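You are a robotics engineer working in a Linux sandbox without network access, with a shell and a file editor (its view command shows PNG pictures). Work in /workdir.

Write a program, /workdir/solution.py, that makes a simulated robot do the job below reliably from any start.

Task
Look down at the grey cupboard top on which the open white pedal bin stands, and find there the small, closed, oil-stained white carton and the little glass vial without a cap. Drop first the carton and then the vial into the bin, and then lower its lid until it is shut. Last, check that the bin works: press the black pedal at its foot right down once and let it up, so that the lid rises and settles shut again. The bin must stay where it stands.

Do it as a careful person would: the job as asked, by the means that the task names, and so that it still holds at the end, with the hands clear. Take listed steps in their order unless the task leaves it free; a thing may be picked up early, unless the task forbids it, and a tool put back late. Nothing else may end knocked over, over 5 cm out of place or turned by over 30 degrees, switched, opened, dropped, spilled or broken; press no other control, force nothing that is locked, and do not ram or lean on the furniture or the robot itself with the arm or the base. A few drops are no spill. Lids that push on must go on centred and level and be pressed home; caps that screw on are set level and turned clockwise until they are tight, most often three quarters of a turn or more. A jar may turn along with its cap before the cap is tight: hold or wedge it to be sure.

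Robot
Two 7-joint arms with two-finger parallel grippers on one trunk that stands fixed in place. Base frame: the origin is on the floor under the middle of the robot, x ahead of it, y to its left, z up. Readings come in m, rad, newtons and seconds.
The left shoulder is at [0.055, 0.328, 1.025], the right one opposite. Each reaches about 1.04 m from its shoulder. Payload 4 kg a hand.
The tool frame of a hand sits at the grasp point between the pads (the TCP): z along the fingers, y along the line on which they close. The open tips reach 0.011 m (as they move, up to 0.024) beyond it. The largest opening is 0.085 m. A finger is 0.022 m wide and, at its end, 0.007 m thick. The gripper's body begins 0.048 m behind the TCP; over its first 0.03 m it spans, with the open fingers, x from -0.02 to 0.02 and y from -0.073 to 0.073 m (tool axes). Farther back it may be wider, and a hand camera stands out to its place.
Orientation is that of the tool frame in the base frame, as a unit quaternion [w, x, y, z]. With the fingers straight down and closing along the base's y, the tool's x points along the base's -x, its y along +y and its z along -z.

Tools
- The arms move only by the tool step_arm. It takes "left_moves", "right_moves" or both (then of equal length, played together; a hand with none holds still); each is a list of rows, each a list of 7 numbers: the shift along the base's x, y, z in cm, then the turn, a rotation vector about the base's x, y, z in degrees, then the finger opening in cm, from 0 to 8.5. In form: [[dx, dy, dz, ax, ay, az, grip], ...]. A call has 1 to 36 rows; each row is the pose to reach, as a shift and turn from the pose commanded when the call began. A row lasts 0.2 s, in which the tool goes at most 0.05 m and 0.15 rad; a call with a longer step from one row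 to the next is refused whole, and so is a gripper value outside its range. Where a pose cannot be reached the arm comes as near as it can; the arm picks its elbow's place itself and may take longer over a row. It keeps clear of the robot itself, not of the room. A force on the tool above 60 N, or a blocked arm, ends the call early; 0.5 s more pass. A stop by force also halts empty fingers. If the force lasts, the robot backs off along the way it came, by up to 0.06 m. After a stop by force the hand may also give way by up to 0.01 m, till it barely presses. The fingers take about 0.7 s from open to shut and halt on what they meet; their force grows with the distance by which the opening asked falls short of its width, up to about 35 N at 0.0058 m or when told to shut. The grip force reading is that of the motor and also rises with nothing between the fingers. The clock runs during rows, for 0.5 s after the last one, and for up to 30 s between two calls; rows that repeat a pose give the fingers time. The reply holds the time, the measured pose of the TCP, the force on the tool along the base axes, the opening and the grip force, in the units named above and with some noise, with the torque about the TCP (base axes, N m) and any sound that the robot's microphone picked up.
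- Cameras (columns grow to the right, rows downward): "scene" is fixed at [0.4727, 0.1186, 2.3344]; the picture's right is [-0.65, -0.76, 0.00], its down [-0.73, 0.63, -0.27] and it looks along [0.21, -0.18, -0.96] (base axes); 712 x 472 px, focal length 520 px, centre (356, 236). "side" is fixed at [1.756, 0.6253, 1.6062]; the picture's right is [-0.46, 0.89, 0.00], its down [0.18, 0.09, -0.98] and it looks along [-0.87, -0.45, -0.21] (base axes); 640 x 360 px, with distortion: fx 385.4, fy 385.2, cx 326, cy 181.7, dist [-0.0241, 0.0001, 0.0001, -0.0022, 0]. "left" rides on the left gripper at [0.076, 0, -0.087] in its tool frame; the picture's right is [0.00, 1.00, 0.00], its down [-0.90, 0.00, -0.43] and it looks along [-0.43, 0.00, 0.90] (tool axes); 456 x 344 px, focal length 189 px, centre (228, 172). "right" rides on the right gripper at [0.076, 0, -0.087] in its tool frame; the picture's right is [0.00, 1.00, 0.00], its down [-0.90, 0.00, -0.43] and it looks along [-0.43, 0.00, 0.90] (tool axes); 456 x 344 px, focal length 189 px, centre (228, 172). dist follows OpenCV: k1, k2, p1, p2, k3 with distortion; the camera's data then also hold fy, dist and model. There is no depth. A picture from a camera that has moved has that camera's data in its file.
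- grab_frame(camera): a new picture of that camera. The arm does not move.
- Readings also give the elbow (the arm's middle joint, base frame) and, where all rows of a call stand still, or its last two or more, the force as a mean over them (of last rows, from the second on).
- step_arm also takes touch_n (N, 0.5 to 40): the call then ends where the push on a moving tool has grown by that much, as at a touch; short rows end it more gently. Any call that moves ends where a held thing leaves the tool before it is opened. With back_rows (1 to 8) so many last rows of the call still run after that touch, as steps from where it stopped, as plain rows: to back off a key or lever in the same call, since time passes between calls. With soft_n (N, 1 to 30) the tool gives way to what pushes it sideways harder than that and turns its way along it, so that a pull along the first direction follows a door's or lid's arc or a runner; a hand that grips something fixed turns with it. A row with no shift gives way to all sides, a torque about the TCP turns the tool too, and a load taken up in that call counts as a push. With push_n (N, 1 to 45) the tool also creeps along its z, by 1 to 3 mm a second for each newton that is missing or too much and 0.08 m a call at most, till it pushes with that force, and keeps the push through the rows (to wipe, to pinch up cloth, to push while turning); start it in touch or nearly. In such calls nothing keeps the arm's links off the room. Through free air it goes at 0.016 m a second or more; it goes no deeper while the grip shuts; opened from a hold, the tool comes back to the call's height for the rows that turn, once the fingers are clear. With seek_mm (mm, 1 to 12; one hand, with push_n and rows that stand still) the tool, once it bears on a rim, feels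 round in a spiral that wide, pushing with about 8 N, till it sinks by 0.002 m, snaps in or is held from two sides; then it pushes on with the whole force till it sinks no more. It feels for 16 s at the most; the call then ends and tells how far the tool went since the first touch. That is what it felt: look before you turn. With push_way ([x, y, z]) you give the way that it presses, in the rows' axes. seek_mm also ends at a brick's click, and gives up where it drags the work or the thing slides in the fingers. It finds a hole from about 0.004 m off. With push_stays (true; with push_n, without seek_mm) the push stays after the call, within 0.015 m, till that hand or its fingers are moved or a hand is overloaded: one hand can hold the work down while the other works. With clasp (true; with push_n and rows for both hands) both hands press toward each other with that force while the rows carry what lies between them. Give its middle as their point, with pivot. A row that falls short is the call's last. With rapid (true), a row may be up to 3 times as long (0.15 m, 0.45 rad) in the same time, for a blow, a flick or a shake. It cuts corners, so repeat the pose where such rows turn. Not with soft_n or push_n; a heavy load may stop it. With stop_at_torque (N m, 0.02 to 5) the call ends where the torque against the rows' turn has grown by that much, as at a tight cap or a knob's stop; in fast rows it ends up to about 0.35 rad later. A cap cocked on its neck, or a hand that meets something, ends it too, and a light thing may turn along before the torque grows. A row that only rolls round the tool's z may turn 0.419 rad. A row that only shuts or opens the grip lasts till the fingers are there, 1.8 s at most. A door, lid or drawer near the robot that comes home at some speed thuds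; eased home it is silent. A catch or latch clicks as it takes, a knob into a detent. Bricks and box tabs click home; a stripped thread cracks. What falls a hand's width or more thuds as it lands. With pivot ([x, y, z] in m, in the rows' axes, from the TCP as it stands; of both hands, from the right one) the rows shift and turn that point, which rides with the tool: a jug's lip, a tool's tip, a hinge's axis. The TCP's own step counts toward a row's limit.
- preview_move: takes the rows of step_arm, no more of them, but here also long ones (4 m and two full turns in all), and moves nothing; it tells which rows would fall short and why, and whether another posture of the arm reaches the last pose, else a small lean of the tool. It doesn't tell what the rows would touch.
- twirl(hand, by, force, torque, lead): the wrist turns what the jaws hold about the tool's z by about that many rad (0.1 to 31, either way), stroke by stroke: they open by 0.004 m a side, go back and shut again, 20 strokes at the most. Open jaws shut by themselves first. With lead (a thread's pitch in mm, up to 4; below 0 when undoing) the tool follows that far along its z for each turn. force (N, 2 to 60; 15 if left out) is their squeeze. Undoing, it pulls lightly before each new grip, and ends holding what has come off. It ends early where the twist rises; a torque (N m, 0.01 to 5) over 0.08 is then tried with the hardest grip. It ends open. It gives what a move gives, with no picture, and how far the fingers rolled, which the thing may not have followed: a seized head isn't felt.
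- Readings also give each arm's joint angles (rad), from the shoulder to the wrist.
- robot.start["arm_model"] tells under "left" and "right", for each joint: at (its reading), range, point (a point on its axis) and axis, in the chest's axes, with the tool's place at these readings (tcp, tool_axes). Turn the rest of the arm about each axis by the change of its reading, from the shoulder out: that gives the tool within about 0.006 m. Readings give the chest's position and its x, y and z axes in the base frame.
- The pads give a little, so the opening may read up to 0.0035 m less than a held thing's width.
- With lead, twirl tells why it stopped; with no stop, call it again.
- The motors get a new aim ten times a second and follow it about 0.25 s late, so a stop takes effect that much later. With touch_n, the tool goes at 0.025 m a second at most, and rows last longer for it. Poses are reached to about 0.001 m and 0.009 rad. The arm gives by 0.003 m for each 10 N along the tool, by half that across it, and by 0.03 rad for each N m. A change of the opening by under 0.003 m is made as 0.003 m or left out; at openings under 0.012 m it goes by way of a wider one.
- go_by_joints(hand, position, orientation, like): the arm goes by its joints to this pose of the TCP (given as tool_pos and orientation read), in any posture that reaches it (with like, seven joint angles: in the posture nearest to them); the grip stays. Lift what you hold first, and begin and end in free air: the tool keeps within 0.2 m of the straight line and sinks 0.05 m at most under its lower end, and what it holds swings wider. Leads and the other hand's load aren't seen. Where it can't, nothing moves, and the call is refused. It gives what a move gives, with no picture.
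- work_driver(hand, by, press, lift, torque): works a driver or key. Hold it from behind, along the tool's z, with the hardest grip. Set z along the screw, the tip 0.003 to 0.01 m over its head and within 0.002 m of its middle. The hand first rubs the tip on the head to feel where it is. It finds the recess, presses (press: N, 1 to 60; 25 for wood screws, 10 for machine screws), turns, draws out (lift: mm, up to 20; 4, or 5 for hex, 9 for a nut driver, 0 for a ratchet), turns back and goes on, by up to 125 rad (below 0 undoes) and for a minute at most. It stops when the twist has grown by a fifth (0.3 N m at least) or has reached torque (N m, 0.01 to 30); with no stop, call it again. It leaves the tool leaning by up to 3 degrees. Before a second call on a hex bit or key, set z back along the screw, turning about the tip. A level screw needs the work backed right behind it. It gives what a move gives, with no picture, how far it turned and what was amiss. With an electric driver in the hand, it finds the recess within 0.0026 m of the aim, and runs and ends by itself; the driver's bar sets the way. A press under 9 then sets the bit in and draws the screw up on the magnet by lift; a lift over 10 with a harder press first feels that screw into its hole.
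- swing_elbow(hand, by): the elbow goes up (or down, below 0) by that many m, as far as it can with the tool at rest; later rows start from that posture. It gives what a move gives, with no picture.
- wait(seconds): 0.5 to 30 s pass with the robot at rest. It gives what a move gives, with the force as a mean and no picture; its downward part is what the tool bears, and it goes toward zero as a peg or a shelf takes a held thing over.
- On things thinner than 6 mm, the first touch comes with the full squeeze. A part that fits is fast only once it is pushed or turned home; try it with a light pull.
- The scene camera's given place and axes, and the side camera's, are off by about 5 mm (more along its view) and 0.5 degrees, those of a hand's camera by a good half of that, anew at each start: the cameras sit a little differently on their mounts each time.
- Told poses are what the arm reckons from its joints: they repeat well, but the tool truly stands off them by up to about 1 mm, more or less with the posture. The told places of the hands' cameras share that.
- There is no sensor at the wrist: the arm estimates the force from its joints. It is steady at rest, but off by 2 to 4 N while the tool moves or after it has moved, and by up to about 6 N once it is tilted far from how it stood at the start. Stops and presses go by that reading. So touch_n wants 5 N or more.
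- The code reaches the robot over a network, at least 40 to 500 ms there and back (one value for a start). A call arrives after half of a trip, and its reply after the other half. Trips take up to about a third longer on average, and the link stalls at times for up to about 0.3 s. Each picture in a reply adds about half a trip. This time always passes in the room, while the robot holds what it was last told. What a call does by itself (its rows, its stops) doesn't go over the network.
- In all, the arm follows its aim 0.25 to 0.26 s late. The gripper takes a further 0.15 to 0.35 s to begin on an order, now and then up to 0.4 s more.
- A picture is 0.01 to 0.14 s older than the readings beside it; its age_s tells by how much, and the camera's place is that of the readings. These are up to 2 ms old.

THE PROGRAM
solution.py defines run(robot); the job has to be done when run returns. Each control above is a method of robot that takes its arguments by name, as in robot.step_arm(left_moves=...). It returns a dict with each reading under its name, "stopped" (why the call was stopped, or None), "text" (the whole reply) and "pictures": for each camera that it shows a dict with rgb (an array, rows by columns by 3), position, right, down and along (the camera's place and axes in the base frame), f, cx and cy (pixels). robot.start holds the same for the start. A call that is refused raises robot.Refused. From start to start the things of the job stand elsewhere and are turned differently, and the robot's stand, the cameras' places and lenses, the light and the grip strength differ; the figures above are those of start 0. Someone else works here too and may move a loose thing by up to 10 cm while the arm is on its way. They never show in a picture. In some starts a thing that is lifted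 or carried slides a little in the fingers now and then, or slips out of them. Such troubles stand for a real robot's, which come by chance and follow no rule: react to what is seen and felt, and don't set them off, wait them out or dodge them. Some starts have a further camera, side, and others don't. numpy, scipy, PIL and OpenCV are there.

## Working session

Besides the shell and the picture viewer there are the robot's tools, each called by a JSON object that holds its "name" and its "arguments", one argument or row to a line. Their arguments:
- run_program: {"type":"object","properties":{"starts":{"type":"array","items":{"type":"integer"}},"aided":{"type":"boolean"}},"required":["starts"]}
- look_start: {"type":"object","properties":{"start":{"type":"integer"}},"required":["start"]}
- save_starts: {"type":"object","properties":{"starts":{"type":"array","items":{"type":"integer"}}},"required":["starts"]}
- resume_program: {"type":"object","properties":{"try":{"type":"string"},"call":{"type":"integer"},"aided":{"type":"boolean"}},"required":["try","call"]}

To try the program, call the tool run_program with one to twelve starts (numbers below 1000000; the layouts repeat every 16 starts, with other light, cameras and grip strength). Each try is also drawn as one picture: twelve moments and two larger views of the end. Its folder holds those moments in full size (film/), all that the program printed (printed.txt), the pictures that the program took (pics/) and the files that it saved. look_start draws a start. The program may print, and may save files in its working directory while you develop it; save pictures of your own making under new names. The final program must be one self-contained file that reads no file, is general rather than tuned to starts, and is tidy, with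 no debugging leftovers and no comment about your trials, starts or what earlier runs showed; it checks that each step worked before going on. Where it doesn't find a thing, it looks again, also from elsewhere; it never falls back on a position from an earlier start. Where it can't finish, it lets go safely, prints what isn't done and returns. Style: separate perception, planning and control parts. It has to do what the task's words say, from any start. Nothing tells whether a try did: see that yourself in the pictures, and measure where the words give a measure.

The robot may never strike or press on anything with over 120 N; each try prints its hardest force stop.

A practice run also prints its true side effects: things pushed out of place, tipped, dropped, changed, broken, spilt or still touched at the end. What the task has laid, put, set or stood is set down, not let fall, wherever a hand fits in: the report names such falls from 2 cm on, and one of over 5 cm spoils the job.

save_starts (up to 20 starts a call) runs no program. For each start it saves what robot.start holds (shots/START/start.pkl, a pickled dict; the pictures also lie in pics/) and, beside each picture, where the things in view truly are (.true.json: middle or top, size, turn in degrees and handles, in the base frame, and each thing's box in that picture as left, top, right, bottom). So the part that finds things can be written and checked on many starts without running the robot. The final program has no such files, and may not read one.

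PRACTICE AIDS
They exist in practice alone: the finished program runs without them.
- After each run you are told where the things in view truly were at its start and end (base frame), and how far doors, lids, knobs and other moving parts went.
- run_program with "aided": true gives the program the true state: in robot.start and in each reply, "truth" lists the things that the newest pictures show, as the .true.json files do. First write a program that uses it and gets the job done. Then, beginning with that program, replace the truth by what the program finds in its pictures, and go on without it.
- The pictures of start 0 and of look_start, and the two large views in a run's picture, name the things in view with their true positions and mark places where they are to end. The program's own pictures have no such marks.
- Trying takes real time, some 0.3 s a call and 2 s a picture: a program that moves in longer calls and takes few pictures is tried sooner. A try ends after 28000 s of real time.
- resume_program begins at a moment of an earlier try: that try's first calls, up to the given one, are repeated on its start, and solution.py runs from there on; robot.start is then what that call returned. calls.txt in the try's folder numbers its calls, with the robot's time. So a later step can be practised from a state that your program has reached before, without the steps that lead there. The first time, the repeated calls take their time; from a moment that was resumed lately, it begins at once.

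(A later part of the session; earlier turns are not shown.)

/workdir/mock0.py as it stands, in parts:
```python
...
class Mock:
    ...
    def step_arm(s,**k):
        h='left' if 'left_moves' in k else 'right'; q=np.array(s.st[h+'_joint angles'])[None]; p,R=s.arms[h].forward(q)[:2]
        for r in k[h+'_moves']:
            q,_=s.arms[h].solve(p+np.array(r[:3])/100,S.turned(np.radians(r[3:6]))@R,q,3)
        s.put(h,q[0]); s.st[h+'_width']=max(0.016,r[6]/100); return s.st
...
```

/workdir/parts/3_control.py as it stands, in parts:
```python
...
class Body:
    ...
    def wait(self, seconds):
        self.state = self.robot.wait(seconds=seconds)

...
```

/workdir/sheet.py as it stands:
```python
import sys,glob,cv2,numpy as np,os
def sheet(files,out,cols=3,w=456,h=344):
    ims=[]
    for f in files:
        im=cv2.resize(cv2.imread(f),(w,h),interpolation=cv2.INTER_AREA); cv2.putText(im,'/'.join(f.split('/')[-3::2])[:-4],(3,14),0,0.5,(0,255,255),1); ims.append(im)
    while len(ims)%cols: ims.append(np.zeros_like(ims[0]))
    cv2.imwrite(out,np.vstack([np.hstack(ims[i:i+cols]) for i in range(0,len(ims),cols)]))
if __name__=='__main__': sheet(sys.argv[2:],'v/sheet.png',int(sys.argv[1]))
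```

```bash
cd /workdir && cat parts/2_planning.py
```

```text
# ---------------------------------------------------------------- planning

FINGER_WIDTH, FINGER_THICKNESS = 0.022, 0.007
FULL_OPENING = 0.085
CAMERA_IN_TOOL = np.array([0.076, 0.0, -0.087])
CLEAR_SIGHT = unit([-0.22, 0.0, 1.0])       # a line of sight that passes over the fingers
HEAD = np.array([-0.03, 0.0, 1.56])         # the robot's own, on its mast
FINGER_BALLS = 8                            # the first balls of the hand's shape
LIMIT_MARGIN = 0.08
CLUTTER_HEIGHT = 0.10                       # of whatever else lies on the cupboard top
SURROUNDINGS_HEIGHT = 0.27                  # of whatever stands round the cupboard
WANTED_CLEARANCE = 0.035


def tip_reach(opening):
    """How far the fingertips reach beyond the TCP."""
    return 0.024 - 0.013 * (opening / FULL_OPENING) ** 2


def hand_shape(opening):
    """Balls (x, y, z, radius) that cover hand and wrist in the tool frame, fingers first."""
    half, tip = opening / 2, tip_reach(opening)
    mirrored = [(0.005, half + 0.004, tip - 0.006, 0.007), (-0.005, half + 0.004, tip - 0.006, 0.007),
                (0, half + 0.005, tip - 0.022, 0.012), (0, half + 0.009, tip - 0.042, 0.017),
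                (0, 0.03 + half * 0.65, tip - 0.064, 0.021), (0, 0.043 + half * 0.3, -0.076, 0.021),
                (0.01, 0.008 + half * 0.55, -0.046, 0.011), (-0.01, 0.008 + half * 0.55, -0.046, 0.011),
                (0.055, 0.028, -0.155, 0.028)]
    single = [(0, 0, -0.072, 0.026), (0, 0, -0.097, 0.041), (0, 0, -0.135, 0.045), (0.078, 0, -0.096, 0.027),
              (-0.045, 0, -0.102, 0.025), (0, 0, -0.18, 0.05), (0, 0, -0.225, 0.052), (0, 0, -0.27, 0.06)]
    return np.array([(x, s * y, z, r) for x, y, z, r in mirrored for s in (1, -1)] + single)


def lowest_tip(orientation, opening):
    """The lowest corner of the fingertips, from the TCP, while they shut from this opening."""
    corners = np.array([(x * FINGER_WIDTH / 2, y * (w / 2 + FINGER_THICKNESS), tip_reach(w))
                        for x, y, w in product((1, -1), (1, -1), (0, opening / 2, opening))]) @ orientation.T
    return corners[corners[:, 2] < corners[:, 2].min() + 1e-4].mean(0)


class Arm:
    """Kinematics of one arm, for many postures (rows of joint angles) at once."""

    def __init__(self, model, chest):
        self.zero = np.array(model["at"])
        self.low, self.high = np.array(model["range"]).T
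        self.points, self.axes = np.array(model["point"]) + chest, unit(model["axis"])
        self.tcp = np.array(model["tcp"]) + chest
        self.orientation = tool_frame(model["tool_axes"][2], model["tool_axes"][1])
        self.shoulder = self.points[1]
        self.crosses = [np.cross(np.eye(3), axis) for axis in self.axes]

    def forward(self, q):
        """Position and orientation of the TCP, and a point and the axis of each joint."""
        rot, shift = np.tile(np.eye(3), (len(q), 1, 1)), np.zeros((len(q), 3))
        points, axes = [], []
        for point, axis, cross, angle in zip(self.points, self.axes, self.crosses, (q - self.zero).T):
            points.append(rot @ point + shift)
            axes.append(rot @ axis)
            angle = angle[:, None, None]
            rot = rot @ (np.eye(3) + np.sin(angle) * cross + (1 - np.cos(angle)) * (cross @ cross))
            shift = points[-1] - rot @ point
        return rot @ self.tcp + shift, rot @ self.orientation, np.stack(points, 1), np.stack(axes, 1)

    def solve(self, position, orientation, q, rounds):
        """Follow to the poses with least joint motion, as the arm does; tell which are reached well."""
        for done in range(rounds + 1):
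            at, rot, points, axes = self.forward(q)
            error = np.hstack([position - at, 0.3 * turn_between(rot, orientation)])
            if done == rounds:
                break
            jacobian = np.concatenate([np.cross(axes, at[:, None] - points), 0.3 * axes], 2)
            normal = np.swapaxes(jacobian, 1, 2) @ jacobian + 1e-4 * np.eye(6)
            step = (jacobian @ np.linalg.solve(normal, error[..., None]))[..., 0]
            step *= 0.4 / np.maximum(np.abs(step).max(1, keepdims=True), 0.4)
            q = np.clip(q + step, self.low, self.high)
        within = ((q > self.low + LIMIT_MARGIN) & (q < self.high - LIMIT_MARGIN)).all(1)
        return q, within & (q[:, 3] > 0.3) & (np.linalg.norm(error, axis=1) < 0.003)

    def seeds(self, present, toward):
        """Postures to start a search from: the present one, and elbow-up ones that face a point."""
        first = np.sign(self.axes[0, 2]) * azimuth_of(toward - self.shoulder)
        facing = [(first + swing, 0.5, swing, 1.4, 0, 1.0, roll)
                  for swing, roll in product((-0.7, 0, 0.7), (-2.2, 0, 2.2))]
        return np.vstack([present, facing])

    def balls(self, q, opening):
        """Centres and radii of balls that cover the hand and the arm's links."""
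        at, rot, points, _ = self.forward(q)
        hand = hand_shape(opening)
        links = [points[:, a] + share * (points[:, b] - points[:, a])
                 for a, b, shares in ((1, 3, (0.4, 0.6, 0.8, 1)), (3, 5, (0.2, 0.4, 0.6, 0.8, 1)))
                 for share in shares]
        centres = np.concatenate([at[:, None] + hand[:, :3] @ np.swapaxes(rot, 1, 2), np.stack(links, 1)], 1)
        return centres, np.concatenate([hand[:, 3], np.full(len(links), 0.068)])


@dataclass(frozen=True)
class Room:
    """What a moving arm has to keep clear of."""
    bin: Bin
    top: "TopMap"
    other_arm: tuple        # centres and radii
    opening: float = FULL_OPENING
    touches: tuple = ()     # what the fingers may touch: "top", "lid", "wall", "pedal"

    def clearance(self, centres, radii):
        """The least gap for each set of balls; the small ones, which move exactly, count it twice."""
        height = centres[..., 2] - self.bin.foot[2]
        to_clutter, to_surroundings = self.top.distances(centres)
        distances = {
            "top": height,
            "clutter": np.hypot(to_clutter, np.maximum(height - CLUTTER_HEIGHT, 0)),
            "surroundings": np.hypot(to_surroundings, np.maximum(height - SURROUNDINGS_HEIGHT, 0)),
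            "wall": self.bin.wall_distance(centres),
            "lid": self.bin.lid_distance(centres),
            "pedal": self.bin.pedal_distance(centres),
            "mast": np.linalg.norm(centres[..., :2] - HEAD[:2], axis=-1) - 0.07,
            "head": np.linalg.norm(centres - HEAD, axis=-1) - 0.13,
        }
        for name in self.touches:
            distances[name][:, :FINGER_BALLS] = np.inf
        others, other_radii = self.other_arm
        squares = (centres ** 2).sum(-1)[..., None] - 2 * centres @ others.T + (others ** 2).sum(-1)
        distances["arm"] = (np.sqrt(np.maximum(squares, 0)) - other_radii).min(-1) - 0.02
        gaps = np.minimum.reduce(list(distances.values())) - radii
        return (gaps * np.where(radii < 0.04, 2, 1)).min(1)


def tightness(clearance):
    """Cost of passing with this clearance."""
    return np.where(clearance > 0, 3 * np.maximum(1 - clearance / WANTED_CLEARANCE, 0) ** 2, np.inf)


@dataclass
class Plan:
    """Tool poses to pass through in straight legs, and the arm's posture at the first and last."""
    poses: list
    cost: float = 0.0
    hand: str = None
    first: np.ndarray = None
    last: np.ndarray = None
    route: list = field(default_factory=list)       # postures that lead to the first one
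    notes: dict = field(default_factory=dict)


def follow(arm, q, paths, rooms, load=None):
    """Play equally long lists of poses from postures q, with one room for each leg.

    load gives balls (x, y, z, radius) in the tool frame for each path.
    Returns the last postures and the costs, which are infinite where a path fails.
    """
    positions = np.array([[p for p, _ in path] for path in paths])
    orientations = np.array([[r for _, r in path] for path in paths])
    q, cost = q.copy(), np.zeros(len(q))
    for leg, room in enumerate(rooms):
        shift = positions[:, leg + 1] - positions[:, leg]
        turn = turn_between(orientations[:, leg], orientations[:, leg + 1])
        steps = int(1 + max(np.linalg.norm(shift, axis=1).max() / 0.04, np.linalg.norm(turn, axis=1).max() / 0.25))
        for share in np.arange(1, steps + 1) / steps:
            alive = np.flatnonzero(np.isfinite(cost))
            if not len(alive):
                return q, cost
            at = positions[alive, leg] + share * shift[alive]
            rot = turned(share * turn[alive]) @ orientations[alive, leg]
            moved, reached = arm.solve(at, rot, q[alive], 2)
            reached &= np.abs(moved - q[alive]).max(1) < 0.45
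            centres, radii = arm.balls(moved, room.opening)
            if load is not None:
                held = at[:, None] + load[alive, :, :3] @ np.swapaxes(rot, 1, 2)
                centres, radii = np.concatenate([centres, held], 1), np.concatenate([radii, load[0, :, 3]])
            strain = np.maximum(0.7 - moved[:, 3], 0) * 3
            here = np.where(reached, tightness(room.clearance(centres, radii)) + strain, np.inf)
            q[alive], cost[alive] = moved, np.maximum(cost[alive], here)
    return q, cost


def feasible(arm, hand, present, plans, rooms):
    """The plans that this arm can follow, each in every posture that serves, cheapest first."""
    if not plans:
        return []
    seeds = arm.seeds(present, np.mean([plan.poses[0][0] for plan in plans], 0))
    plans = [plan for plan in plans
             if all(np.linalg.norm(p - 0.31 * r[:, 2] - arm.shoulder) < 0.73 for p, r in plan.poses)]
    if not plans:
        return []
    q = np.tile(seeds, (len(plans), 1))
    plans = [plan for plan in plans for _ in seeds]
    q, reached = arm.solve(np.array([plan.poses[0][0] for plan in plans]),
                           np.array([plan.poses[0][1] for plan in plans]), q, 16)
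    cost = tightness(replace(rooms[0], touches=()).clearance(*arm.balls(q, rooms[0].opening)))
    elbow = arm.forward(q)[2][:, 3, 2] - arm.shoulder[2]
    cost += 4 * np.maximum(0.25 - elbow, 0) + 0.15 * np.linalg.norm(q - present, axis=1)
    keep = np.flatnonzero(reached & np.isfinite(cost) & (elbow > 0.05))
    if not len(keep):
        return []
    last, on_the_way = follow(arm, q[keep], [plans[i].poses for i in keep], rooms[:len(plans[0].poses) - 1])
    found = [replace(plans[i], hand=hand, first=q[i], last=end, cost=plans[i].cost + cost[i] + more)
             for i, end, more in zip(keep, last, on_the_way) if np.isfinite(more)]
    return sorted(found, key=lambda plan: plan.cost)


def joint_route(arm, room, start, goal, rng):
    """Postures that lead from start to goal through free air, or None."""
    def leg_costs(a, b):
        shares = np.linspace(0, 1, 24)[:, None, None]
        centres, radii = arm.balls((a + shares * (b - a)).reshape(-1, 7), room.opening)
        gaps = room.clearance(centres, radii).reshape(len(shares), -1)
        travel = np.linalg.norm(np.diff(centres[:, 0].reshape(len(shares), -1, 3), axis=0), axis=2).sum(0)
        return tightness(gaps.min(0) - slack) + 2 * travel + 0.2 * np.linalg.norm(b - a, axis=-1)

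    at_ends = room.clearance(*arm.balls(np.array([start, goal]), room.opening)).min()
    slack = min(0.015, at_ends - 0.003)
    for spread in (0.35, 0.6, 0.9):
        vias = start + rng.uniform(0.15, 0.85, (200, 1)) * (goal - start) + rng.normal(0, spread, (200, 7))
        vias = np.clip(vias, arm.low + 2 * LIMIT_MARGIN, arm.high - 2 * LIMIT_MARGIN)
        vias[0] = (start + goal) / 2
        costs = leg_costs(start, vias) + leg_costs(vias, goal)
        costs[1:] += 0.5
        best = np.argmin(costs)
        if np.isfinite(costs[best]):
            corners = [start, goal] if best == 0 else [start, vias[best], goal]
            return [q for a, b in zip(corners, corners[1:]) for q in nearly_straight(arm, a, b)]
    return None


def nearly_straight(arm, a, b):
    """Split a joint move into pieces over which the tool keeps near a straight line."""
    path = arm.forward(a + np.linspace(0, 1, 9)[:, None] * (b - a))[0]
    if np.linalg.norm(path - np.linspace(path[0], path[-1], 9), axis=1).max() < 0.04:
        return [b]
    return nearly_straight(arm, a, (a + b) / 2) + nearly_straight(arm, (a + b) / 2, b)


def look_plans(arm, bin_, target, distances, slants):
    """Poses from which the hand camera sees a point, from one of the distances and slants."""
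    plans = []
    ahead = azimuth_of(target - arm.shoulder)
    for (far, distance), (steep, slant), swing, flip in product(
            enumerate(distances), enumerate(slants), np.array([0, -25, 25, -50, 50]) * DEG, (1, -1)):
        rot = leaning(ahead + swing, slant + flip * np.arcsin(CLEAR_SIGHT[0]), flip)
        eye = target - distance * rot @ CLEAR_SIGHT
        inside = np.linalg.norm((target - bin_.foot)[:2]) < BIN_RADIUS
        if inside or not bin_.hides(eye, target + 0.04 * level(np.arange(6) * np.pi / 3)).any():
            plans.append(Plan([(eye - rot @ CAMERA_IN_TOOL, rot)], 0.5 * (far + steep) + 0.5 * abs(swing)))
    return plans


def park_plans(arm):
    """Poses beside the robot, out of the other arm's way."""
    side = np.sign(arm.shoulder[1])
    return [Plan([(arm.shoulder + 0.36 * level(side * swing) + 0.3 * UP,
                   leaning(side * swing, 25 * DEG, flip))], abs(swing - 35 * DEG))
            for swing, flip in product(np.array([35, 20, 55]) * DEG, (1, -1))]


def grip_opening(thing):
    return min(thing.size[1] + 0.036, FULL_OPENING)


def grip_pose(thing, orientation):
    """The TCP's pose for gripping a thing low down, with the fingertips just clear of the top."""
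    gap = max(0.004, thing.size[2] - 0.034)
    position = thing.foot - 0.009 * orientation[:, 2]
    position[2] = thing.foot[2] + gap - lowest_tip(orientation, grip_opening(thing))[2]
    return position, orientation


def backed_off(pose, distance):
    return pose[0] - distance * pose[1][:, 2], pose[1]


def raised(pose, height):
    return pose[0] + height * UP, pose[1]


HOVER, NEAR, LIFT = 0.14, 0.06, 0.12


def grip_plans(arm, bin_, thing):
    """Ways to come down on a thing, closing across its width, and lift it."""
    ahead = azimuth_of(thing.foot - arm.shoulder)
    if thing.round:
        ways, leans = ahead + np.arange(-90, 91, 22.5) * DEG, (0,)
    else:
        ways, leans = (thing.yaw, thing.yaw + np.pi), np.array([0, -10, 10, -20, 20, -32, 32]) * DEG
    plans = []
    for way, tilt, lean, flip in product(ways, np.array([0, 12, 24, 36, 48, 60]) * DEG, leans, (1, -1)):
        grip = grip_pose(thing, turned(lean * level(way)) @ leaning(way, tilt, flip))
        hover = backed_off(grip, HOVER)
        if not bin_.hides(hover[0] + hover[1] @ CAMERA_IN_TOOL, thing.foot[None]).any():
            plans.append(Plan([hover, grip, raised(grip, LIFT)], 1.2 * tilt ** 2 + 6 * abs(lean)))
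    return plans


def load_shape(thing, grip):
    """Balls (x, y, z, radius) that cover a gripped thing, in the tool frame."""
    axis = UP if thing.size[2] > thing.size[0] else level(thing.yaw)
    thin, _, long = sorted(thing.size)
    centres = thing.middle + np.outer((-1, 0, 1), axis) * (long - thin) / 2
    return np.column_stack([(centres - grip[0]) @ grip[1], np.full(3, 0.8 * thin)])


def with_carry(arm, room, thing, grips):
    """Extend grip plans by the way up beside the bin, over its rim and down into its mouth."""
    bin_ = room.bin
    ahead = azimuth_of(bin_.foot - arm.shoulder)
    from_bin = azimuth_of(thing.foot - bin_.foot)
    toward_robot = np.sign(wrapped(ahead + np.pi - from_bin))
    carries = []
    for round_by, swing, tilt, flip, depth in product(
            np.array([0, 30, 60]) * DEG, np.array([0, -35, 35]) * DEG,
            np.array([35, 50, 65]) * DEG, (1, -1), (0.04, 0.0, -0.04)):
        rot = leaning(ahead + swing, tilt, flip)
        release = bin_.mouth + 0.01 * bin_.front - depth * UP
        beside = bin_.mouth + 0.23 * level(from_bin + toward_robot * round_by) + 0.09 * UP
        above = release + (depth + 0.09) * UP
        carries.append(Plan([(beside, rot), (above, rot), (release, rot)], round_by + 0.5 * tilt - 15 * depth))
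    pairs = [(grip, carry) for grip in grips for carry in carries
             if np.linalg.norm(turn_between(grip.poses[-1][1], carry.poses[0][1])) < 130 * DEG]
    if not pairs:
        return []
    last, costs = follow(arm, np.array([grip.last for grip, _ in pairs]),
                         [grip.poses[-1:] + carry.poses for grip, carry in pairs], [room] * 3,
                         np.array([load_shape(thing, grip.poses[1]) for grip, _ in pairs]))
    best = {}
    for (grip, carry), end, cost in zip(pairs, last, costs):
        cost += grip.cost + carry.cost + 0.1 * np.linalg.norm(end - grip.last)
        if np.isfinite(cost) and (id(grip) not in best or cost < best[id(grip)].cost):
            best[id(grip)] = replace(grip, poses=grip.poses + carry.poses, last=end, cost=cost)
    return list(best.values())


FORK_OPENING = 0.07
FORK_ANGLES = np.array([94, 86, 78, 70, 62, 54, 46, 38, 30, 23, 16, 10, 5, 0]) * DEG


def fork_poses(bin_, side, rim_angle, slant, skew, end_slant, end_skew, flip):
    """Take the lid's edge between the open fingers and bring it down, ending under its tab.

    The upper finger pulls the lid over its balance and the lower one then bears it. The fork comes
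    from one side, rim_angle away from the tab, and slides round to the tab on the way down. slant
    turns the tool from the hinge's direction toward the hinge, skew out of the lid's plane.
    """
    poses = []
    for angle in FORK_ANGLES:
        early = np.clip((angle - 23 * DEG) / (57 * DEG), 0, 1)
        pulling = np.clip((angle - 30 * DEG) / (24 * DEG), 0, 1)
        on_lid = np.clip((angle - 16 * DEG) / (14 * DEG), 0, 1)
        middle, outward, normal = bin_.lid_frame(angle)
        slanted, skewed = end_slant + early * (slant - end_slant), end_skew + early * (skew - end_skew)
        in_plane = -side * np.cos(slanted) * bin_.across - np.sin(slanted) * outward
        rot = tool_frame(np.cos(skewed) * in_plane + np.sin(skewed) * normal, flip * normal)
        upward = flip * rot[:, 1]
        radial = np.cos(early * rim_angle) * outward + side * np.sin(early * rim_angle) * bin_.across
        under_lid = BIN_RADIUS - 0.02 - pulling * max(FORK_OPENING * upward @ radial, 0)
        under_tab = BIN_RADIUS + 0.005 + FINGER_WIDTH / 2 * np.cos(slanted)
        lower_tip = middle + (under_tab + on_lid * (under_lid - under_tab)) * radial - 0.024 * pulling * normal
        poses.append((lower_tip + FORK_OPENING / 2 * upward - tip_reach(FORK_OPENING) * rot[:, 2], rot))
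    free = raised(poses[-1], -0.018)
    return [backed_off(poses[0], 0.1)] + poses + [free, backed_off(free, 0.09)]


def lid_plans(bin_):
    plans = []
    for side, rim_angle, slant, skew, end_slant, end_skew, flip in product(
            (1, -1), (90, 65), (0, 25, -20), (0, 15, 30), (35, 55, 80), (12, 22), (1, -1)):
        angles = np.array([rim_angle, slant, skew, end_slant, end_skew]) * DEG
        plans.append(Plan(fork_poses(bin_, side, *angles, flip), 3 * abs(angles[2])))
    return plans


def lid_rooms(room):
    angles = [FORK_ANGLES[0], *FORK_ANGLES[1:], 0, 0]
    return [replace(room, bin=replace(room.bin, lid=angle), opening=FORK_OPENING, touches=("lid", "wall"))
            for angle in angles]


PEDAL_GAP = 0.012


def pedal_plans(bin_):
    """Ways to set the shut fingertips just over the pedal and push it straight down."""
    plans = []
    for swing, tilt, flip in product(np.arange(-75, 76, 25) * DEG, np.arange(15, 66, 10) * DEG, (1, -1)):
        rot = leaning(bin_.heading + np.pi + swing, tilt, flip)
        over = bin_.pedal + 0.004 * bin_.front + PEDAL_GAP * UP - lowest_tip(rot, 0), rot
        plans.append(Plan([backed_off(over, 0.12), over, raised(over, -PEDAL_GAP - PEDAL_TRAVEL)],
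                          1.5 * tilt + 0.5 * abs(swing)))
    return plans
```

```bash
cd /workdir && cat parts/3_control.py parts/4_job.py shim.py
```

```text
# ---------------------------------------------------------------- control

class Body:
    """The robot's arms and cameras."""

    def __init__(self, robot):
        self.robot, self.state = robot, robot.start
        chest = np.array(robot.start["chest position"])
        self.arms = {hand: Arm(robot.start["arm_model"][hand], chest) for hand in HANDS}
        self.openings = dict.fromkeys(HANDS, FULL_OPENING)
        self.fixed_cameras = [name for name in robot.start["pictures"] if name not in HANDS]

    def pose(self, hand):
        w, x, y, z = self.state[f"{hand}_orientation"]
        return np.array(self.state[f"{hand}_tool_pos"]), Rotation.from_quat([x, y, z, w]).as_matrix()

    def posture(self, hand):
        return np.array(self.state[f"{hand}_joint angles"])

    def width(self, hand):
        return self.state[f"{hand}_width"]

    def force(self, hand):
        return np.array(self.state[f"{hand}_contact_force"])

    def balls(self, hand):
        centres, radii = self.arms[hand].balls(self.posture(hand)[None], self.openings[hand])
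        return centres[0], radii

    def view(self, camera):
        picture = self.robot.grab_frame(camera=camera)["pictures"][camera]
        arms = [self.balls(hand) for hand in HANDS if hand != camera]
        return View(picture, arms, on_hand=camera in HANDS)

    def wait(self, seconds):
        self.state = self.robot.wait(seconds=seconds)

    def play(self, hand, rows, **options):
        """Send rows of (shift, turn); return why the arm was stopped, or None."""
        opening = 100 * self.openings[hand]
        moves = [[*map(float, 100 * shift), *map(float, turn / DEG), opening] for shift, turn in rows]
        self.state = self.robot.step_arm(**{f"{hand}_moves": moves}, **options)
        return self.state["stopped"]

    def move(self, hand, poses, pace=0.03, **options):
        """Pass through poses in straight legs, pace metres a row; return why it stopped, or None."""
        path = [self.pose(hand)]
        for position, orientation in poses:
            at, rot = path[-1]
            turn = turn_between(rot, orientation)
            steps = int(1 + max(np.linalg.norm(position - at), 0.28 * np.linalg.norm(turn)) / pace)
            path += [(at + share * (position - at), turned(share * turn) @ rot)
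                     for share in np.arange(1, steps + 1) / steps]
        path = path[1:] + path[-1:]
        while path:
            at, rot = self.pose(hand)
            rows = [(p - at, turn_between(rot, r)) for p, r in path[:36]]
            too_far = [i for i, (_, turn) in enumerate(rows) if np.linalg.norm(turn) > 150 * DEG]
            count = min(too_far, default=len(rows))
            stopped = self.play(hand, rows[:count], **options)
            if stopped:
                return stopped
            if np.linalg.norm(self.pose(hand)[0] - path[count - 1][0]) > 0.012:
                return "the arm fell short"
            path = path[count:]
        return None

    def set_fingers(self, hand, opening):
        self.openings[hand] = opening
        self.play(hand, [(np.zeros(3), np.zeros(3))] * 3)

    def travel(self, hand, route, goal):
        """Go by the joints through the postures of a route, to end at the goal pose."""
        positions, orientations = self.arms[hand].forward(np.array(route))[:2]
        poses = list(zip(positions, orientations))[:-1] + [goal]
        for posture, (position, orientation) in zip(route, poses):
            x, y, z, w = Rotation.from_matrix(orientation).as_quat().tolist()
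            self.state = self.robot.go_by_joints(hand=hand, position=position.tolist(),
                                                 orientation=[w, x, y, z], like=posture.tolist())
            if self.state["stopped"]:
                return self.state["stopped"]
        return None


# ---------------------------------------------------------------- the job

class Job:
    def __init__(self, robot):
        self.body = Body(robot)
        self.refused = robot.Refused
        self.rng = np.random.default_rng(0)
        self.bin = None
        self.top = TopMap()
        self.active = None
        self.parked = {}

    def room(self, hand, **changes):
        other = HANDS[1 - HANDS.index(hand)]
        return Room(self.bin, self.top, self.parked.get(other) or self.body.balls(other), **changes)

    def options(self, make_plans, make_rooms, hands=HANDS):
        found = []
        for hand in hands:
            arm = self.body.arms[hand]
            found += feasible(arm, hand, self.body.posture(hand), make_plans(arm), make_rooms(self.room(hand)))
        return sorted(found, key=lambda plan: plan.cost)

    def go_to_first(self, plans):
        for plan in plans[:8]:
            hand = plan.hand
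            if self.active not in (None, hand): self.park(self.active)
            self.active = hand
            route = joint_route(self.body.arms[hand], self.room(hand), self.body.posture(hand), plan.first, self.rng)
            if route is None:
                print('no route'); continue
            try:
                stopped = self.body.travel(hand, route, plan.poses[0])
            except self.refused as e:
                print('refused',e); continue
            if stopped:
                raise Trouble(stopped)
            print(hand, 'cost %.2f'%plan.cost, 'route', len(route), 'q', plan.first.round(2), 'off %.2f'%np.abs(self.body.posture(hand)-plan.first).max(), 'z', plan.poses[0][1][:,2].round(2), 'x', plan.poses[0][1][:,0].round(2), self.body.state['clock'])
            return plan
        raise Trouble("no way %d"%len(plans))

    def park(self, hand):
        self.go_to_first(self.options(park_plans, lambda room: [room], [hand]))
        self.parked[hand] = self.body.balls(hand); self.active = None

    def look(self, target, distances, slants, hands=HANDS, tag=''):
        plan = self.go_to_first(self.options(lambda arm: look_plans(arm, self.bin, target, distances, np.array(slants) * DEG), lambda room: [room], hands))
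        self.shot(plan.hand, tag)
        return plan.hand

    def shot(self, cam, tag):
        v = self.body.view(cam); LOG.append((tag, cam, v.args, self.body.robot.truth_now()))

    def survey(self):
        for c in self.body.fixed_cameras + list(HANDS): self.shot(c, 'start')
        self.bin = true_bin(self.body.robot)
        for hand in HANDS: self.park(hand)
        for hand in HANDS:
            self.look(self.bin.foot + 0.24 * UP, (0.42, 0.36, 0.5), (50, 60), [hand], 'bin')
            self.park(hand)
        for c in self.body.fixed_cameras: self.shot(c, 'parked')

    def dispose(self, name):
        body = self.body
        for attempt in range(4):
            thing = true_thing(body.robot, name)
            hand = self.look(thing.middle, (0.28, 0.35), (15, 30, 45), tag='inspect ' + name)
            thing = true_thing(body.robot, name)
            opening = grip_opening(thing)
            grips = self.options(lambda arm: grip_plans(arm, self.bin, thing), lambda room: [replace(room, opening=opening, touches=("top",))] * 2)
            plans = []
            for h in HANDS:
                best = [g for g in grips if g.hand == h][:40]
                plans += with_carry(body.arms[h], self.room(h, opening=opening), thing, best)
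            plans.sort(key=lambda p: p.cost)
            plan = self.go_to_first(plans); hand = plan.hand
            self.shot(hand, 'hover ' + name)
            grip = plan.poses[1]
            print(body.move(hand, [backed_off(grip, NEAR)]))
            self.shot(hand, 'near ' + name)
            now = true_thing(body.robot, name)
            if np.linalg.norm(now.foot - thing.foot) > 0.004:
                print('moved', now); body.move(hand, [plan.poses[0]]); continue
            body.set_fingers(hand, opening)
            print(body.move(hand, [grip], touch_n=10))
            body.set_fingers(hand, 0)
            print('width', body.width(hand), body.state[hand + '_grasp_force'])
            stopped = body.move(hand, plan.poses[2:])
            print('carry', stopped, body.width(hand), np.abs(body.posture(hand) - plan.last).max().round(2), (body.pose(hand)[0] - self.bin.mouth).round(3), body.pose(hand)[1][:, 2].round(2))
            if stopped or body.width(hand) < 0.005:
                body.set_fingers(hand, FULL_OPENING); body.wait(2); body.move(hand, [raised(body.pose(hand), 0.08)]); continue
            body.set_fingers(hand, opening)
            print(body.state.get('heard'))
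            body.move(hand, [plan.poses[-2]])
            body.set_fingers(hand, FULL_OPENING)
            self.look(self.bin.foot + 0.03 * UP, (0.5, 0.55), (5, 12, 20), [hand], 'inside ' + name)
            self.park(hand)
            self.shot('scene', 'after ' + name)
            return
        raise Trouble('failed')

    def shut_lid(self):
        body = self.body
        plan = self.go_to_first(self.options(lambda arm: lid_plans(self.bin), lid_rooms)); hand = plan.hand
        self.shot(hand, 'fork')
        body.set_fingers(hand, FORK_OPENING)
        for a, b, pace in ((1, 2, 0.015), (2, 7, 0.012), (7, 12, 0.012), (12, 15, 0.005), (15, 16, 0.003), (16, 17, 0.02)):
            print(body.move(hand, plan.poses[a:b], pace), body.force(hand), body.state.get('heard'), true_part(body.robot, 'pedal bin lid'))
        self.bin = replace(self.bin, lid=0.0)
        body.set_fingers(hand, FULL_OPENING)
        self.shot(hand, 'forked')
        self.park(hand)
        for c in self.body.fixed_cameras: self.shot(c, 'shut')

    def try_pedal(self):
        body = self.body
        plan = self.go_to_first(self.options(lambda arm: pedal_plans(self.bin), lambda room: [replace(room, opening=0, touches=("pedal", "top"))] * 2)); hand = plan.hand
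        self.shot(hand, 'pedal')
        body.set_fingers(hand, 0)
        body.move(hand, plan.poses[1:2])
        z0 = body.pose(hand)[0][2]; f0 = body.force(hand)
        for n in (15, 2, 2, 2):
            print(body.play(hand, [(-0.003 * k * UP, np.zeros(3)) for k in range(1, n + 1)], touch_n=30), round(z0 - body.pose(hand)[0][2], 4), (body.force(hand) - f0).round(1), body.state.get('heard'), true_part(body.robot, 'pedal'))
            if (body.force(hand) - f0)[2] > 16: break
        for c in self.body.fixed_cameras: self.shot(c, 'pressed')
        print(body.move(hand, plan.poses[1:2], 0.0015), body.state.get('heard'))
        print(body.move(hand, plan.poses[:1]), body.state.get('heard'))
        body.set_fingers(hand, FULL_OPENING)
        self.park(hand)


def run(robot):
    np.set_printoptions(precision=3, suppress=True, linewidth=200)
    job = Job(Spy(robot))
    try:
        job.survey()
        job.dispose('oil-stained carton')
        job.dispose('capless vial')
        job.shut_lid()
        job.try_pedal()
    finally:
        save_log()
import pickle
LOG=[]
def save_log():
    pickle.dump(LOG,open('log.pkl','wb')); LOG.clear()
class Spy:
    def __init__(s,r):
        s.r=r; s.start=r.start; s.Refused=r.Refused; s.truth={}; s.note(r.start)
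    def note(s,x):
        for t in x.get('truth',[]): s.truth[t['name']]=t
        return x
    def truth_now(s): return dict(s.truth)
    def __getattr__(s,n): return lambda **k: s.note(getattr(s.r,n)(**k))
def true_part(r,n): return r.truth[n]['now']
def true_bin(r):
    l=r.truth['pedal bin lid']; a=np.array(l['axis']); h=azimuth_of(a)+np.pi/2
    return Bin(np.array(l['pivot'])+0.1245*level(h)-0.349*UP,h)
def true_thing(r,n):
    t=r.truth[n]; c=np.array(t['centre']); print(t)
    return Thing(n,np.array([c[0],c[1],0.86]),(t['yaw']+90)*DEG,CARTON_SIZE if 'carton' in n else VIAL_SIZE)
class View:
    def __init__(s,picture,arms,on_hand): s.args=(picture,arms,on_hand)
class TopMap:
    def distances(s,c):
        z=np.full(c.shape[:-1],1.0); return z,z
```

```bash
cd /workdir && ls runs/006_start4 runs/006_start4/film && cut -c1-260 runs/006_start4/printed.txt | head -70
```

```text
runs/006_start4:
calls.txt
film
film.png
log.pkl
pics
printed.txt
solution.py

runs/006_start4/film:
00_0s.png
01_14s.png
02_35s.png
03_56s.png
04_75s.png
05_113s.png
06_145s.png
07_176s.png
08_210s.png
09_244s.png
10_282s.png
11_313s.png
left cost 0.13 route 1 q [-1.71 -0.15 -0.79  1.12 -0.23  1.7  -2.93] off 0.06 z [ 0.35  0.24 -0.91] x [-0.74 -0.52 -0.42] 7.2
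right cost 0.11 route 1 q [-1.87 -0.18 -0.87  1.12 -0.29  1.72 -2.88] off 0.05 z [ 0.35 -0.24 -0.91] x [-0.74  0.52 -0.42] 10.5
left cost 0.15 route 2 q [-1.74 -0.43 -1.3   0.97 -0.9   1.66 -2.65] off 0.00 z [ 0.54 -0.29 -0.79] x [-0.69  0.38 -0.61] 16.3
left cost 0.15 route 2 q [-1.63 -0.14 -0.75  1.12 -0.2   1.7  -2.95] off 0.05 z [ 0.35  0.24 -0.91] x [-0.74 -0.52 -0.42] 23.2
right cost 0.14 route 2 q [-1.75 -0.48 -1.15  1.01 -1.    1.72 -2.59] off 0.01 z [ 0.55  0.27 -0.79] x [-0.71 -0.36 -0.61] 29.1
right cost 0.14 route 2 q [-1.8  -0.16 -0.84  1.12 -0.26  1.71 -2.91] off 0.05 z [ 0.35 -0.24 -0.91] x [-0.74  0.52 -0.42] 37.0
{'name': 'oil-stained carton', 'centre': [0.626, 0.443, 0.88], 'size': [0.038, 0.118, 0.041], 'yaw': 84.0, 'tilt': 0, 'foot_top_z': [0.86, 0.901]}
left cost 0.37 route 2 q [ 0.12  0.72  0.8   0.88 -0.51  1.66 -2.87] off 0.01 z [ 0.04  0.01 -1.  ] x [-0.98 -0.2  -0.05] 46.7
{'name': 'oil-stained carton', 'centre': [0.626, 0.443, 0.88], 'size': [0.038, 0.118, 0.041], 'yaw': 84.0, 'tilt': 0, 'foot_top_z': [0.86, 0.901]}
left cost 1.23 route 1 q [ 0.1   0.73  0.71  0.95 -0.45  1.59 -2.57] off 0.02 z [ 0.  0. -1.] x [-0.99  0.1   0.  ] 56.0
None
{'name': 'oil-stained carton', 'centre': [0.626, 0.443, 0.88], 'size': [0.038, 0.118, 0.041], 'yaw': 84.0, 'tilt': 0, 'foot_top_z': [0.86, 0.901]}
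None
width 0.0371 26.5
carry stopped in row 19 (left hand): the held thing left the tool; the commanded pose is now the measured one 0.0 0.4 [-0.025  0.199  0.09 ] [ 0.67 -0.36 -0.65]
{'name': 'oil-stained carton', 'centre': [0.538, 0.342, 0.882], 'size': [0.038, 0.118, 0.041], 'yaw': 30.0, 'tilt': 180, 'foot_top_z': [0.862, 0.903]}
left cost 0.10 route 1 q [ 0.43  0.44  0.74  1.32 -0.31  1.45 -2.88] off 0.03 z [ 0.05  0.   -1.  ] x [-1.   -0.03 -0.05] 83.2
{'name': 'oil-stained carton', 'centre': [0.538, 0.342, 0.882], 'size': [0.038, 0.118, 0.041], 'yaw': 30.0, 'tilt': 180, 'foot_top_z': [0.862, 0.903]}
left cost 1.39 route 1 q [ 0.46  0.59  0.61  1.2  -0.13  1.53 -2.  ] off 0.02 z [-0.1   0.18 -0.98] x [-0.49  0.85  0.21] 103.6
None
{'name': 'oil-stained carton', 'centre': [0.538, 0.342, 0.882], 'size': [0.038, 0.118, 0.041], 'yaw': 30.0, 'tilt': 180, 'foot_top_z': [0.862, 0.903]}
None
width 0.0304 26.9
carry None 0.0296 0.01 [-0.006  0.007  0.04 ] [ 0.67 -0.37 -0.64]
thud, thud
left cost 0.97 route 1 q [ 0.51  0.39  0.01  0.73 -0.    1.59 -0.  ] off 0.00 z [ 0.36 -0.2  -0.91] x [ 0.8  -0.44  0.41] 137.8
left cost 0.15 route 2 q [ 0.2  -0.16  0.6   1.15  0.17  1.69 -0.14] off 0.00 z [ 0.35  0.24 -0.91] x [0.74 0.52 0.42] 144.7
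{'name': 'capless vial', 'centre': [0.643, -0.25, 0.877], 'size': [0.016, 0.016, 0.034], 'yaw': 169.0, 'tilt': 0, 'foot_top_z': [0.86, 0.894]}
left cost 0.45 route 3 q [ 1.04  0.79  0.23  0.83  0.1   1.13 -0.59] off 0.03 z [ 0.43 -0.15 -0.89] x [ 0.84 -0.3   0.46] 153.9
{'name': 'capless vial', 'centre': [0.643, -0.25, 0.877], 'size': [0.016, 0.016, 0.034], 'yaw': 169.0, 'tilt': 0, 'foot_top_z': [0.86, 0.894]}
left cost 0.22 route 3 q [ 0.48 -0.21  0.76  1.16  0.27  1.71 -0.22] off 0.01 z [ 0.35  0.24 -0.91] x [0.74 0.52 0.42] 171.5
right cost 1.83 route 2 q [-0.29  0.65 -0.94  1.28  0.68  1.32 -0.9 ] off 0.06 z [ 0.2  -0.05 -0.98] x [ 0.95 -0.25  0.21] 180.4
None
{'name': 'capless vial', 'centre': [0.643, -0.25, 0.877], 'size': [0.016, 0.016, 0.034], 'yaw': 169.0, 'tilt': 0, 'foot_top_z': [0.86, 0.894]}
None
width 0.0157 27.0
carry None 0.0157 0.07 [-0.007  0.007  0.039] [ 0.9  -0.13 -0.42]
thud
right cost 0.72 route 1 q [ 0.01  0.52 -1.16  0.77  0.69  1.68 -0.32] off 0.04 z [ 0.37  0.19 -0.91] x [0.81 0.41 0.41] 209.6
right cost 0.25 route 2 q [-0.64 -0.11 -0.02  1.14 -0.01  1.68  0.01] off 0.02 z [ 0.35 -0.24 -0.91] x [ 0.74 -0.52  0.42] 216.8
right cost 1.98 route 2 q [-0.75  0.31 -0.62  1.04 -0.78  1.21  0.98] off 0.05 z [ 0.62  0.66 -0.42] x [0.34 0.25 0.9 ] 226.8
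None [ 2.7  2.1 -2.9] None 94.0
None [ 3.8 -0.4 -1.8] None 47.1
None [ 6.8  1.  -3.1] None 15.0
None [ 5.9  2.1 -0.7] None -0.0
None [5.9 3.1 0.2] None -0.0
None [ 6.6  1.3 -2.8] None -0.0
right cost 0.41 route 3 q [ 0.75 -0.27  0.85  1.16  0.41  1.74 -0.33] off 0.06 z [ 0.35 -0.24 -0.91] x [ 0.74 -0.52  0.42] 266.6
left cost 1.73 route 2 q [ 0.71  0.15  0.63  1.94 -0.73  0.72 -1.99] off 0.04 z [ 0.41 -0.41 -0.82] x [-0.58  0.58 -0.57] 278.2
None 0.0389 [ 1.2 -1.8  7.6] click 6.1
None 0.0408 [-1.6 -0.6 15.1] None 6.5
None 0.0409 [-4.3  1.1 25.3] None 6.5
the arm fell short thud
None None
left cost 0.37 route 2 q [ 0.48 -0.21  0.76  1.16  0.27  1.71 -0.22] off 0.01 z [ 0.35  0.24 -0.91] x [0.74 0.52 0.42] 312.7
```

```bash
cd /workdir && cut -c1-170 runs/006_start4/calls.txt | sed -n 18,62p
```

```text
18 38.3 s grab_frame
19 43.4 s go_by_joints
20 46.7 s go_by_joints
21 47.2 s grab_frame
22 56.0 s go_by_joints
23 56.5 s grab_frame
24 58.5 s step_arm
25 59.0 s grab_frame
26 61.3 s step_arm
27 64.9 s step_arm
28 67.4 s step_arm
29 72.1 s step_arm
30 74.6 s step_arm
31 77.5 s wait
32 79.4 s step_arm
33 83.2 s go_by_joints
34 83.7 s grab_frame
35 103.6 s go_by_joints
36 104.2 s grab_frame
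37 106.2 s step_arm
38 106.8 s grab_frame
39 109.0 s step_arm
40 112.6 s step_arm
41 115.0 s step_arm
42 121.4 s step_arm
43 123.6 s step_arm
44 125.3 s step_arm
45 127.2 s step_arm
46 137.8 s go_by_joints
47 138.3 s grab_frame
48 141.9 s go_by_joints
49 144.7 s go_by_joints
50 145.2 s grab_frame
51 149.0 s go_by_joints
52 151.3 s go_by_joints
53 153.9 s go_by_joints
54 154.4 s grab_frame
55 166.8 s go_by_joints
56 169.6 s go_by_joints
57 171.5 s go_by_joints
58 176.3 s go_by_joints
59 180.4 s go_by_joints
60 181.0 s grab_frame
61 183.2 s step_arm
62 183.7 s grab_frame
```

```bash
cd /workdir && cp solution.py sol_aided_v1.py && cat > solution.py <<'EOF'
def run(robot):
    print(robot.start.get('heard'), robot.start['left_width'])
    robot.wait(seconds=0.5)
EOF
```

```text
(no output)
```

{"name": "resume_program", "arguments": {
  "try": "006_start4",
  "call": 32
}}

```text
start 4: the program ran to its end; ended at 81 s after 1 calls; force stops 0; side effects: none; picture: runs/007_start4/film.png
truly, at the start (base frame, m): oil-stained carton middle [0.626, 0.443, 0.88], turned 84.0 degrees; bin top [0.68, -0.014, 0.884], turned -135.0 degrees; capless vial middle [0.643, -0.25, 0.877], turned 169.0 degrees; pedal bin lid middle [0.785, -0.119, 1.334], turned to 94.0 degrees (shut 0.0, open 94.0); pedal middle [0.574, 0.092, 0.899], turned to -0.0 degrees (shut 0.0, open 6.0); carton lid middle [0.626, 0.443, 0.902], turned to -0.0 degrees (shut 0.0, open 165.0)
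truly, at the end (base frame, m): oil-stained carton middle [0.538, 0.342, 0.882], turned 30.0 degrees; bin top [0.68, -0.014, 0.884], turned -135.0 degrees; capless vial middle [0.643, -0.25, 0.877], turned 169.0 degrees; pedal bin lid middle [0.785, -0.119, 1.334], turned to 94.0 degrees (shut 0.0, open 94.0); pedal middle [0.574, 0.092, 0.899], turned to -0.0 degrees (shut 0.0, open 6.0); spray bottle trigger middle [0.42, -0.828, 1.045], turned to -0.0 degrees (shut 0.0, open 20.0)
truly, parts that move: pedal bin lid turns from 0 (shut) to 94 (open) degrees: 94 at the start, 94 to 94 on the way, 94 at the end; pedal turns from 0 (shut) to 6 (open) degrees: -0 at the start, -0 to -0 on the way, -0 at the end; carton lid turns from 0 (shut) to 165 (open) degrees: -0 at the start, -0 to 0.3 on the way, 0.3 at the end; spray bottle trigger turns from 0 (shut) to 20 (open) degrees: -0 at the start, -0 to -0 on the way, -0 at the end
None 0.0848
```

{"name": "resume_program", "arguments": {
  "try": "006_start4",
  "call": 41
}}

```text
start 4: the program ran to its end; ended at 117 s after 1 calls; force stops 0; side effects: stained carton broken; stained carton is still touched; picture: runs/008_start4/film.png
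truly, at the start (base frame, m): oil-stained carton middle [0.626, 0.443, 0.88], turned 84.0 degrees; bin top [0.68, -0.014, 0.884], turned -135.0 degrees; capless vial middle [0.643, -0.25, 0.877], turned 169.0 degrees; pedal bin lid middle [0.785, -0.119, 1.334], turned to 94.0 degrees (shut 0.0, open 94.0); pedal middle [0.574, 0.092, 0.899], turned to -0.0 degrees (shut 0.0, open 6.0); carton lid middle [0.626, 0.443, 0.902], turned to -0.0 degrees (shut 0.0, open 165.0)
truly, at the end (base frame, m): oil-stained carton middle [0.538, 0.342, 0.882], turned 30.0 degrees; bin top [0.68, -0.014, 0.884], turned -135.0 degrees; capless vial middle [0.643, -0.25, 0.877], turned 169.0 degrees; pedal bin lid middle [0.785, -0.119, 1.334], turned to 94.0 degrees (shut 0.0, open 94.0); pedal middle [0.574, 0.092, 0.899], turned to -0.0 degrees (shut 0.0, open 6.0); carton lid middle [0.539, 0.342, 0.861], turned to -0.0 degrees (shut 0.0, open 165.0); pack of surface wipes middle [0.85, 0.336, 0.886], turned -93.0 degrees; pedal bin middle [0.68, -0.014, 1.032], turned -135.0 degrees; spray bottle trigger middle [0.42, -0.828, 1.045], turned to -0.0 degrees (shut 0.0, open 20.0); roll of bin bags middle [0.869, 0.056, 0.886], turned -86.0 degrees
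truly, parts that move: pedal bin lid turns from 0 (shut) to 94 (open) degrees: 94 at the start, 94 to 94 on the way, 94 at the end; pedal turns from 0 (shut) to 6 (open) degrees: -0 at the start, -0 to -0 on the way, -0 at the end; carton lid turns from 0 (shut) to 165 (open) degrees: -0 at the start, -0 to -0 on the way, -0 at the end; spray bottle trigger turns from 0 (shut) to 20 (open) degrees: -0 at the start, -0 to -0 on the way, -0 at the end
crack 0.0304
```

```bash
cd /workdir && ls runs/006_start4/pics | head -40
```

```text
000_left.json
000_left.png
000_right.json
000_right.png
000_scene.json
000_scene.png
000_side.json
000_side.png
001_scene.json
001_scene.png
002_side.json
002_side.png
003_left.json
003_left.png
004_right.json
004_right.png
011_left.json
011_left.png
018_right.json
018_right.png
022_scene.json
022_scene.png
023_side.json
023_side.png
027_left.json
027_left.png
030_left.json
030_left.png
032_left.json
032_left.png
045_left.json
045_left.png
048_left.json
048_left.png
050_left.json
050_left.png
062_left.json
062_left.png
065_scene.json
065_scene.png
```

```bash
cd /workdir && cat > solution.py <<'EOF'
def run(robot):
    print(robot.start['left_tool_pos'], robot.start['left_orientation'])
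    for g in (4.0, 3.8, 3.7, 3.6, 3.5, 3.4, 3.3, 3.2, 3.0, 2.0, 0):
        robot.step_arm(left_moves=[[0,0,0,0,0,0,5.0]]*3)
        r = robot.step_arm(left_moves=[[0,0,0,0,0,0,g]]*4)
        print(g, r['left_width'], r['left_grasp_force'], r.get('heard'), r['left_contact_force'])
        if r.get('heard'): break
EOF
```

```text
(no output)
```

{"name": "resume_program", "arguments": {
  "try": "006_start4",
  "call": 40
}}

```text
start 4: the program ran to its end; ended at 140 s after 12 calls; force stops 0; side effects: stained carton broken; stained carton is still touched; picture: runs/009_start4/film.png
truly, at the start (base frame, m): oil-stained carton middle [0.626, 0.443, 0.88], turned 84.0 degrees; bin top [0.68, -0.014, 0.884], turned -135.0 degrees; capless vial middle [0.643, -0.25, 0.877], turned 169.0 degrees; pedal bin lid middle [0.785, -0.119, 1.334], turned to 94.0 degrees (shut 0.0, open 94.0); pedal middle [0.574, 0.092, 0.899], turned to -0.0 degrees (shut 0.0, open 6.0); carton lid middle [0.626, 0.443, 0.902], turned to -0.0 degrees (shut 0.0, open 165.0)
truly, at the end (base frame, m): oil-stained carton middle [0.538, 0.342, 0.882], turned 30.0 degrees; bin top [0.68, -0.014, 0.884], turned -135.0 degrees; capless vial middle [0.643, -0.25, 0.877], turned 169.0 degrees; pedal bin lid middle [0.785, -0.119, 1.334], turned to 94.0 degrees (shut 0.0, open 94.0); pedal middle [0.574, 0.092, 0.899], turned to -0.0 degrees (shut 0.0, open 6.0); pack of surface wipes middle [0.85, 0.336, 0.886], turned -93.0 degrees; pedal bin middle [0.68, -0.014, 1.032], turned -135.0 degrees; spray bottle trigger middle [0.42, -0.828, 1.045], turned to -0.0 degrees (shut 0.0, open 20.0); roll of bin bags middle [0.869, 0.056, 0.886], turned -86.0 degrees
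truly, parts that move: pedal bin lid turns from 0 (shut) to 94 (open) degrees: 94 at the start, 94 to 94 on the way, 94 at the end; pedal turns from 0 (shut) to 6 (open) degrees: -0 at the start, -0 to -0 on the way, -0 at the end; carton lid turns from 0 (shut) to 165 (open) degrees: -0 at the start, -0 to -0 on the way, -0 at the end; spray bottle trigger turns from 0 (shut) to 20 (open) degrees: -0 at the start, -0 to -0 on the way, -0 at the end
[0.5386, 0.3401, 0.8927] [-0.088, 0.5, 0.86, 0.053]
4.0 0.04 0.1 None [-1.7, -0.2, 1.3]
3.8 0.0381 0.1 None [-1.5, -0.1, 1.3]
3.7 0.0371 0.5 None [-1.7, 0.1, 1.2]
3.6 0.0451 0.0 None [-1.8, -0.1, 1.4]
3.5 0.0352 0.7 None [-1.8, -0.1, 1.2]
3.4 0.0432 0.1 crack [-1.7, -0.1, 1.4]
```

{"name": "resume_program", "arguments": {
  "try": "006_start4",
  "call": 27
}}

```text
start 4: the program ran to its end; ended at 115 s after 22 calls; force stops 0; side effects: stained carton is still touched; stained carton lid is still touched; picture: runs/010_start4/film.png
truly, at the start (base frame, m): oil-stained carton middle [0.626, 0.443, 0.88], turned 84.0 degrees; bin top [0.68, -0.014, 0.884], turned -135.0 degrees; capless vial middle [0.643, -0.25, 0.877], turned 169.0 degrees; pedal bin lid middle [0.785, -0.119, 1.334], turned to 94.0 degrees (shut 0.0, open 94.0); pedal middle [0.574, 0.092, 0.899], turned to -0.0 degrees (shut 0.0, open 6.0); carton lid middle [0.626, 0.443, 0.902], turned to -0.0 degrees (shut 0.0, open 165.0)
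truly, at the end (base frame, m): oil-stained carton middle [0.626, 0.443, 0.881], turned 84.0 degrees; bin top [0.68, -0.014, 0.884], turned -135.0 degrees; capless vial middle [0.643, -0.25, 0.877], turned 169.0 degrees; pedal bin lid middle [0.785, -0.119, 1.334], turned to 94.0 degrees (shut 0.0, open 94.0); pedal middle [0.574, 0.092, 0.899], turned to -0.0 degrees (shut 0.0, open 6.0); carton lid middle [0.626, 0.444, 0.902], turned to 0.0 degrees (shut 0.0, open 165.0); pack of surface wipes middle [0.85, 0.336, 0.886], turned -93.0 degrees; spray bottle trigger middle [0.42, -0.828, 1.045], turned to -0.0 degrees (shut 0.0, open 20.0)
truly, parts that move: pedal bin lid turns from 0 (shut) to 94 (open) degrees: 94 at the start, 94 to 94 on the way, 94 at the end; pedal turns from 0 (shut) to 6 (open) degrees: -0 at the start, -0 to -0 on the way, -0 at the end; carton lid turns from 0 (shut) to 165 (open) degrees: -0 at the start, -0 to 0.3 on the way, 0 at the end; spray bottle trigger turns from 0 (shut) to 20 (open) degrees: -0 at the start, -0 to -0 on the way, -0 at the end
[0.6259, 0.4429, 0.8911] [0.002, 0.051, 0.999, 0.001]
4.0 0.0403 0.1 None [-0.7, -0.3, 0.1]
3.8 0.0384 0.1 None [-0.4, -0.2, 0.1]
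3.7 0.0376 0.2 None [-0.6, -0.2, -0.1]
3.6 0.0376 1.2 None [-0.6, 0.0, -0.2]
3.5 0.0371 6.7 None [-0.7, -0.1, 0.2]
3.4 0.0371 10.7 None [-0.6, -0.2, 0.0]
3.3 0.0368 15.3 None [-0.7, -0.2, 0.0]
3.2 0.0368 16.1 None [-0.3, -0.1, -0.2]
3.0 0.0368 25.7 None [-0.6, -0.1, 0.1]
2.0 0.0371 26.8 None [-0.5, -0.3, 0.1]
0 0.0371 26.2 None [-0.6, -0.3, -0.1]
```

```bash
cd /workdir && ls runs/009_start4/film runs/009_start4/pics; python3 sheet.py 2 runs/006_start4/pics/045_left.png runs/006_start4/pics/048_left.png runs/006_start4/pics/050_left.png runs/006_start4/pics/032_left.png; cat runs/009_start4/calls.txt | tail -14
```

```text
runs/009_start4/film:
00_78s.png
01_83s.png
02_83s.png
03_104s.png
04_113s.png
05_113s.png
06_119s.png
07_119s.png
08_125s.png
09_134s.png
10_134s.png
11_140s.png
39 109.0 s step_arm
40 112.6 s step_arm
41 114.8 s step_arm
42 117.0 s step_arm
43 119.0 s step_arm
44 121.2 s step_arm
45 123.3 s step_arm
46 125.5 s step_arm
47 127.6 s step_arm
48 130.0 s step_arm
49 132.0 s step_arm
50 134.2 s step_arm
51 136.3 s step_arm
52 139.3 s step_armls: cannot access 'runs/009_start4/pics': No such file or directory
```

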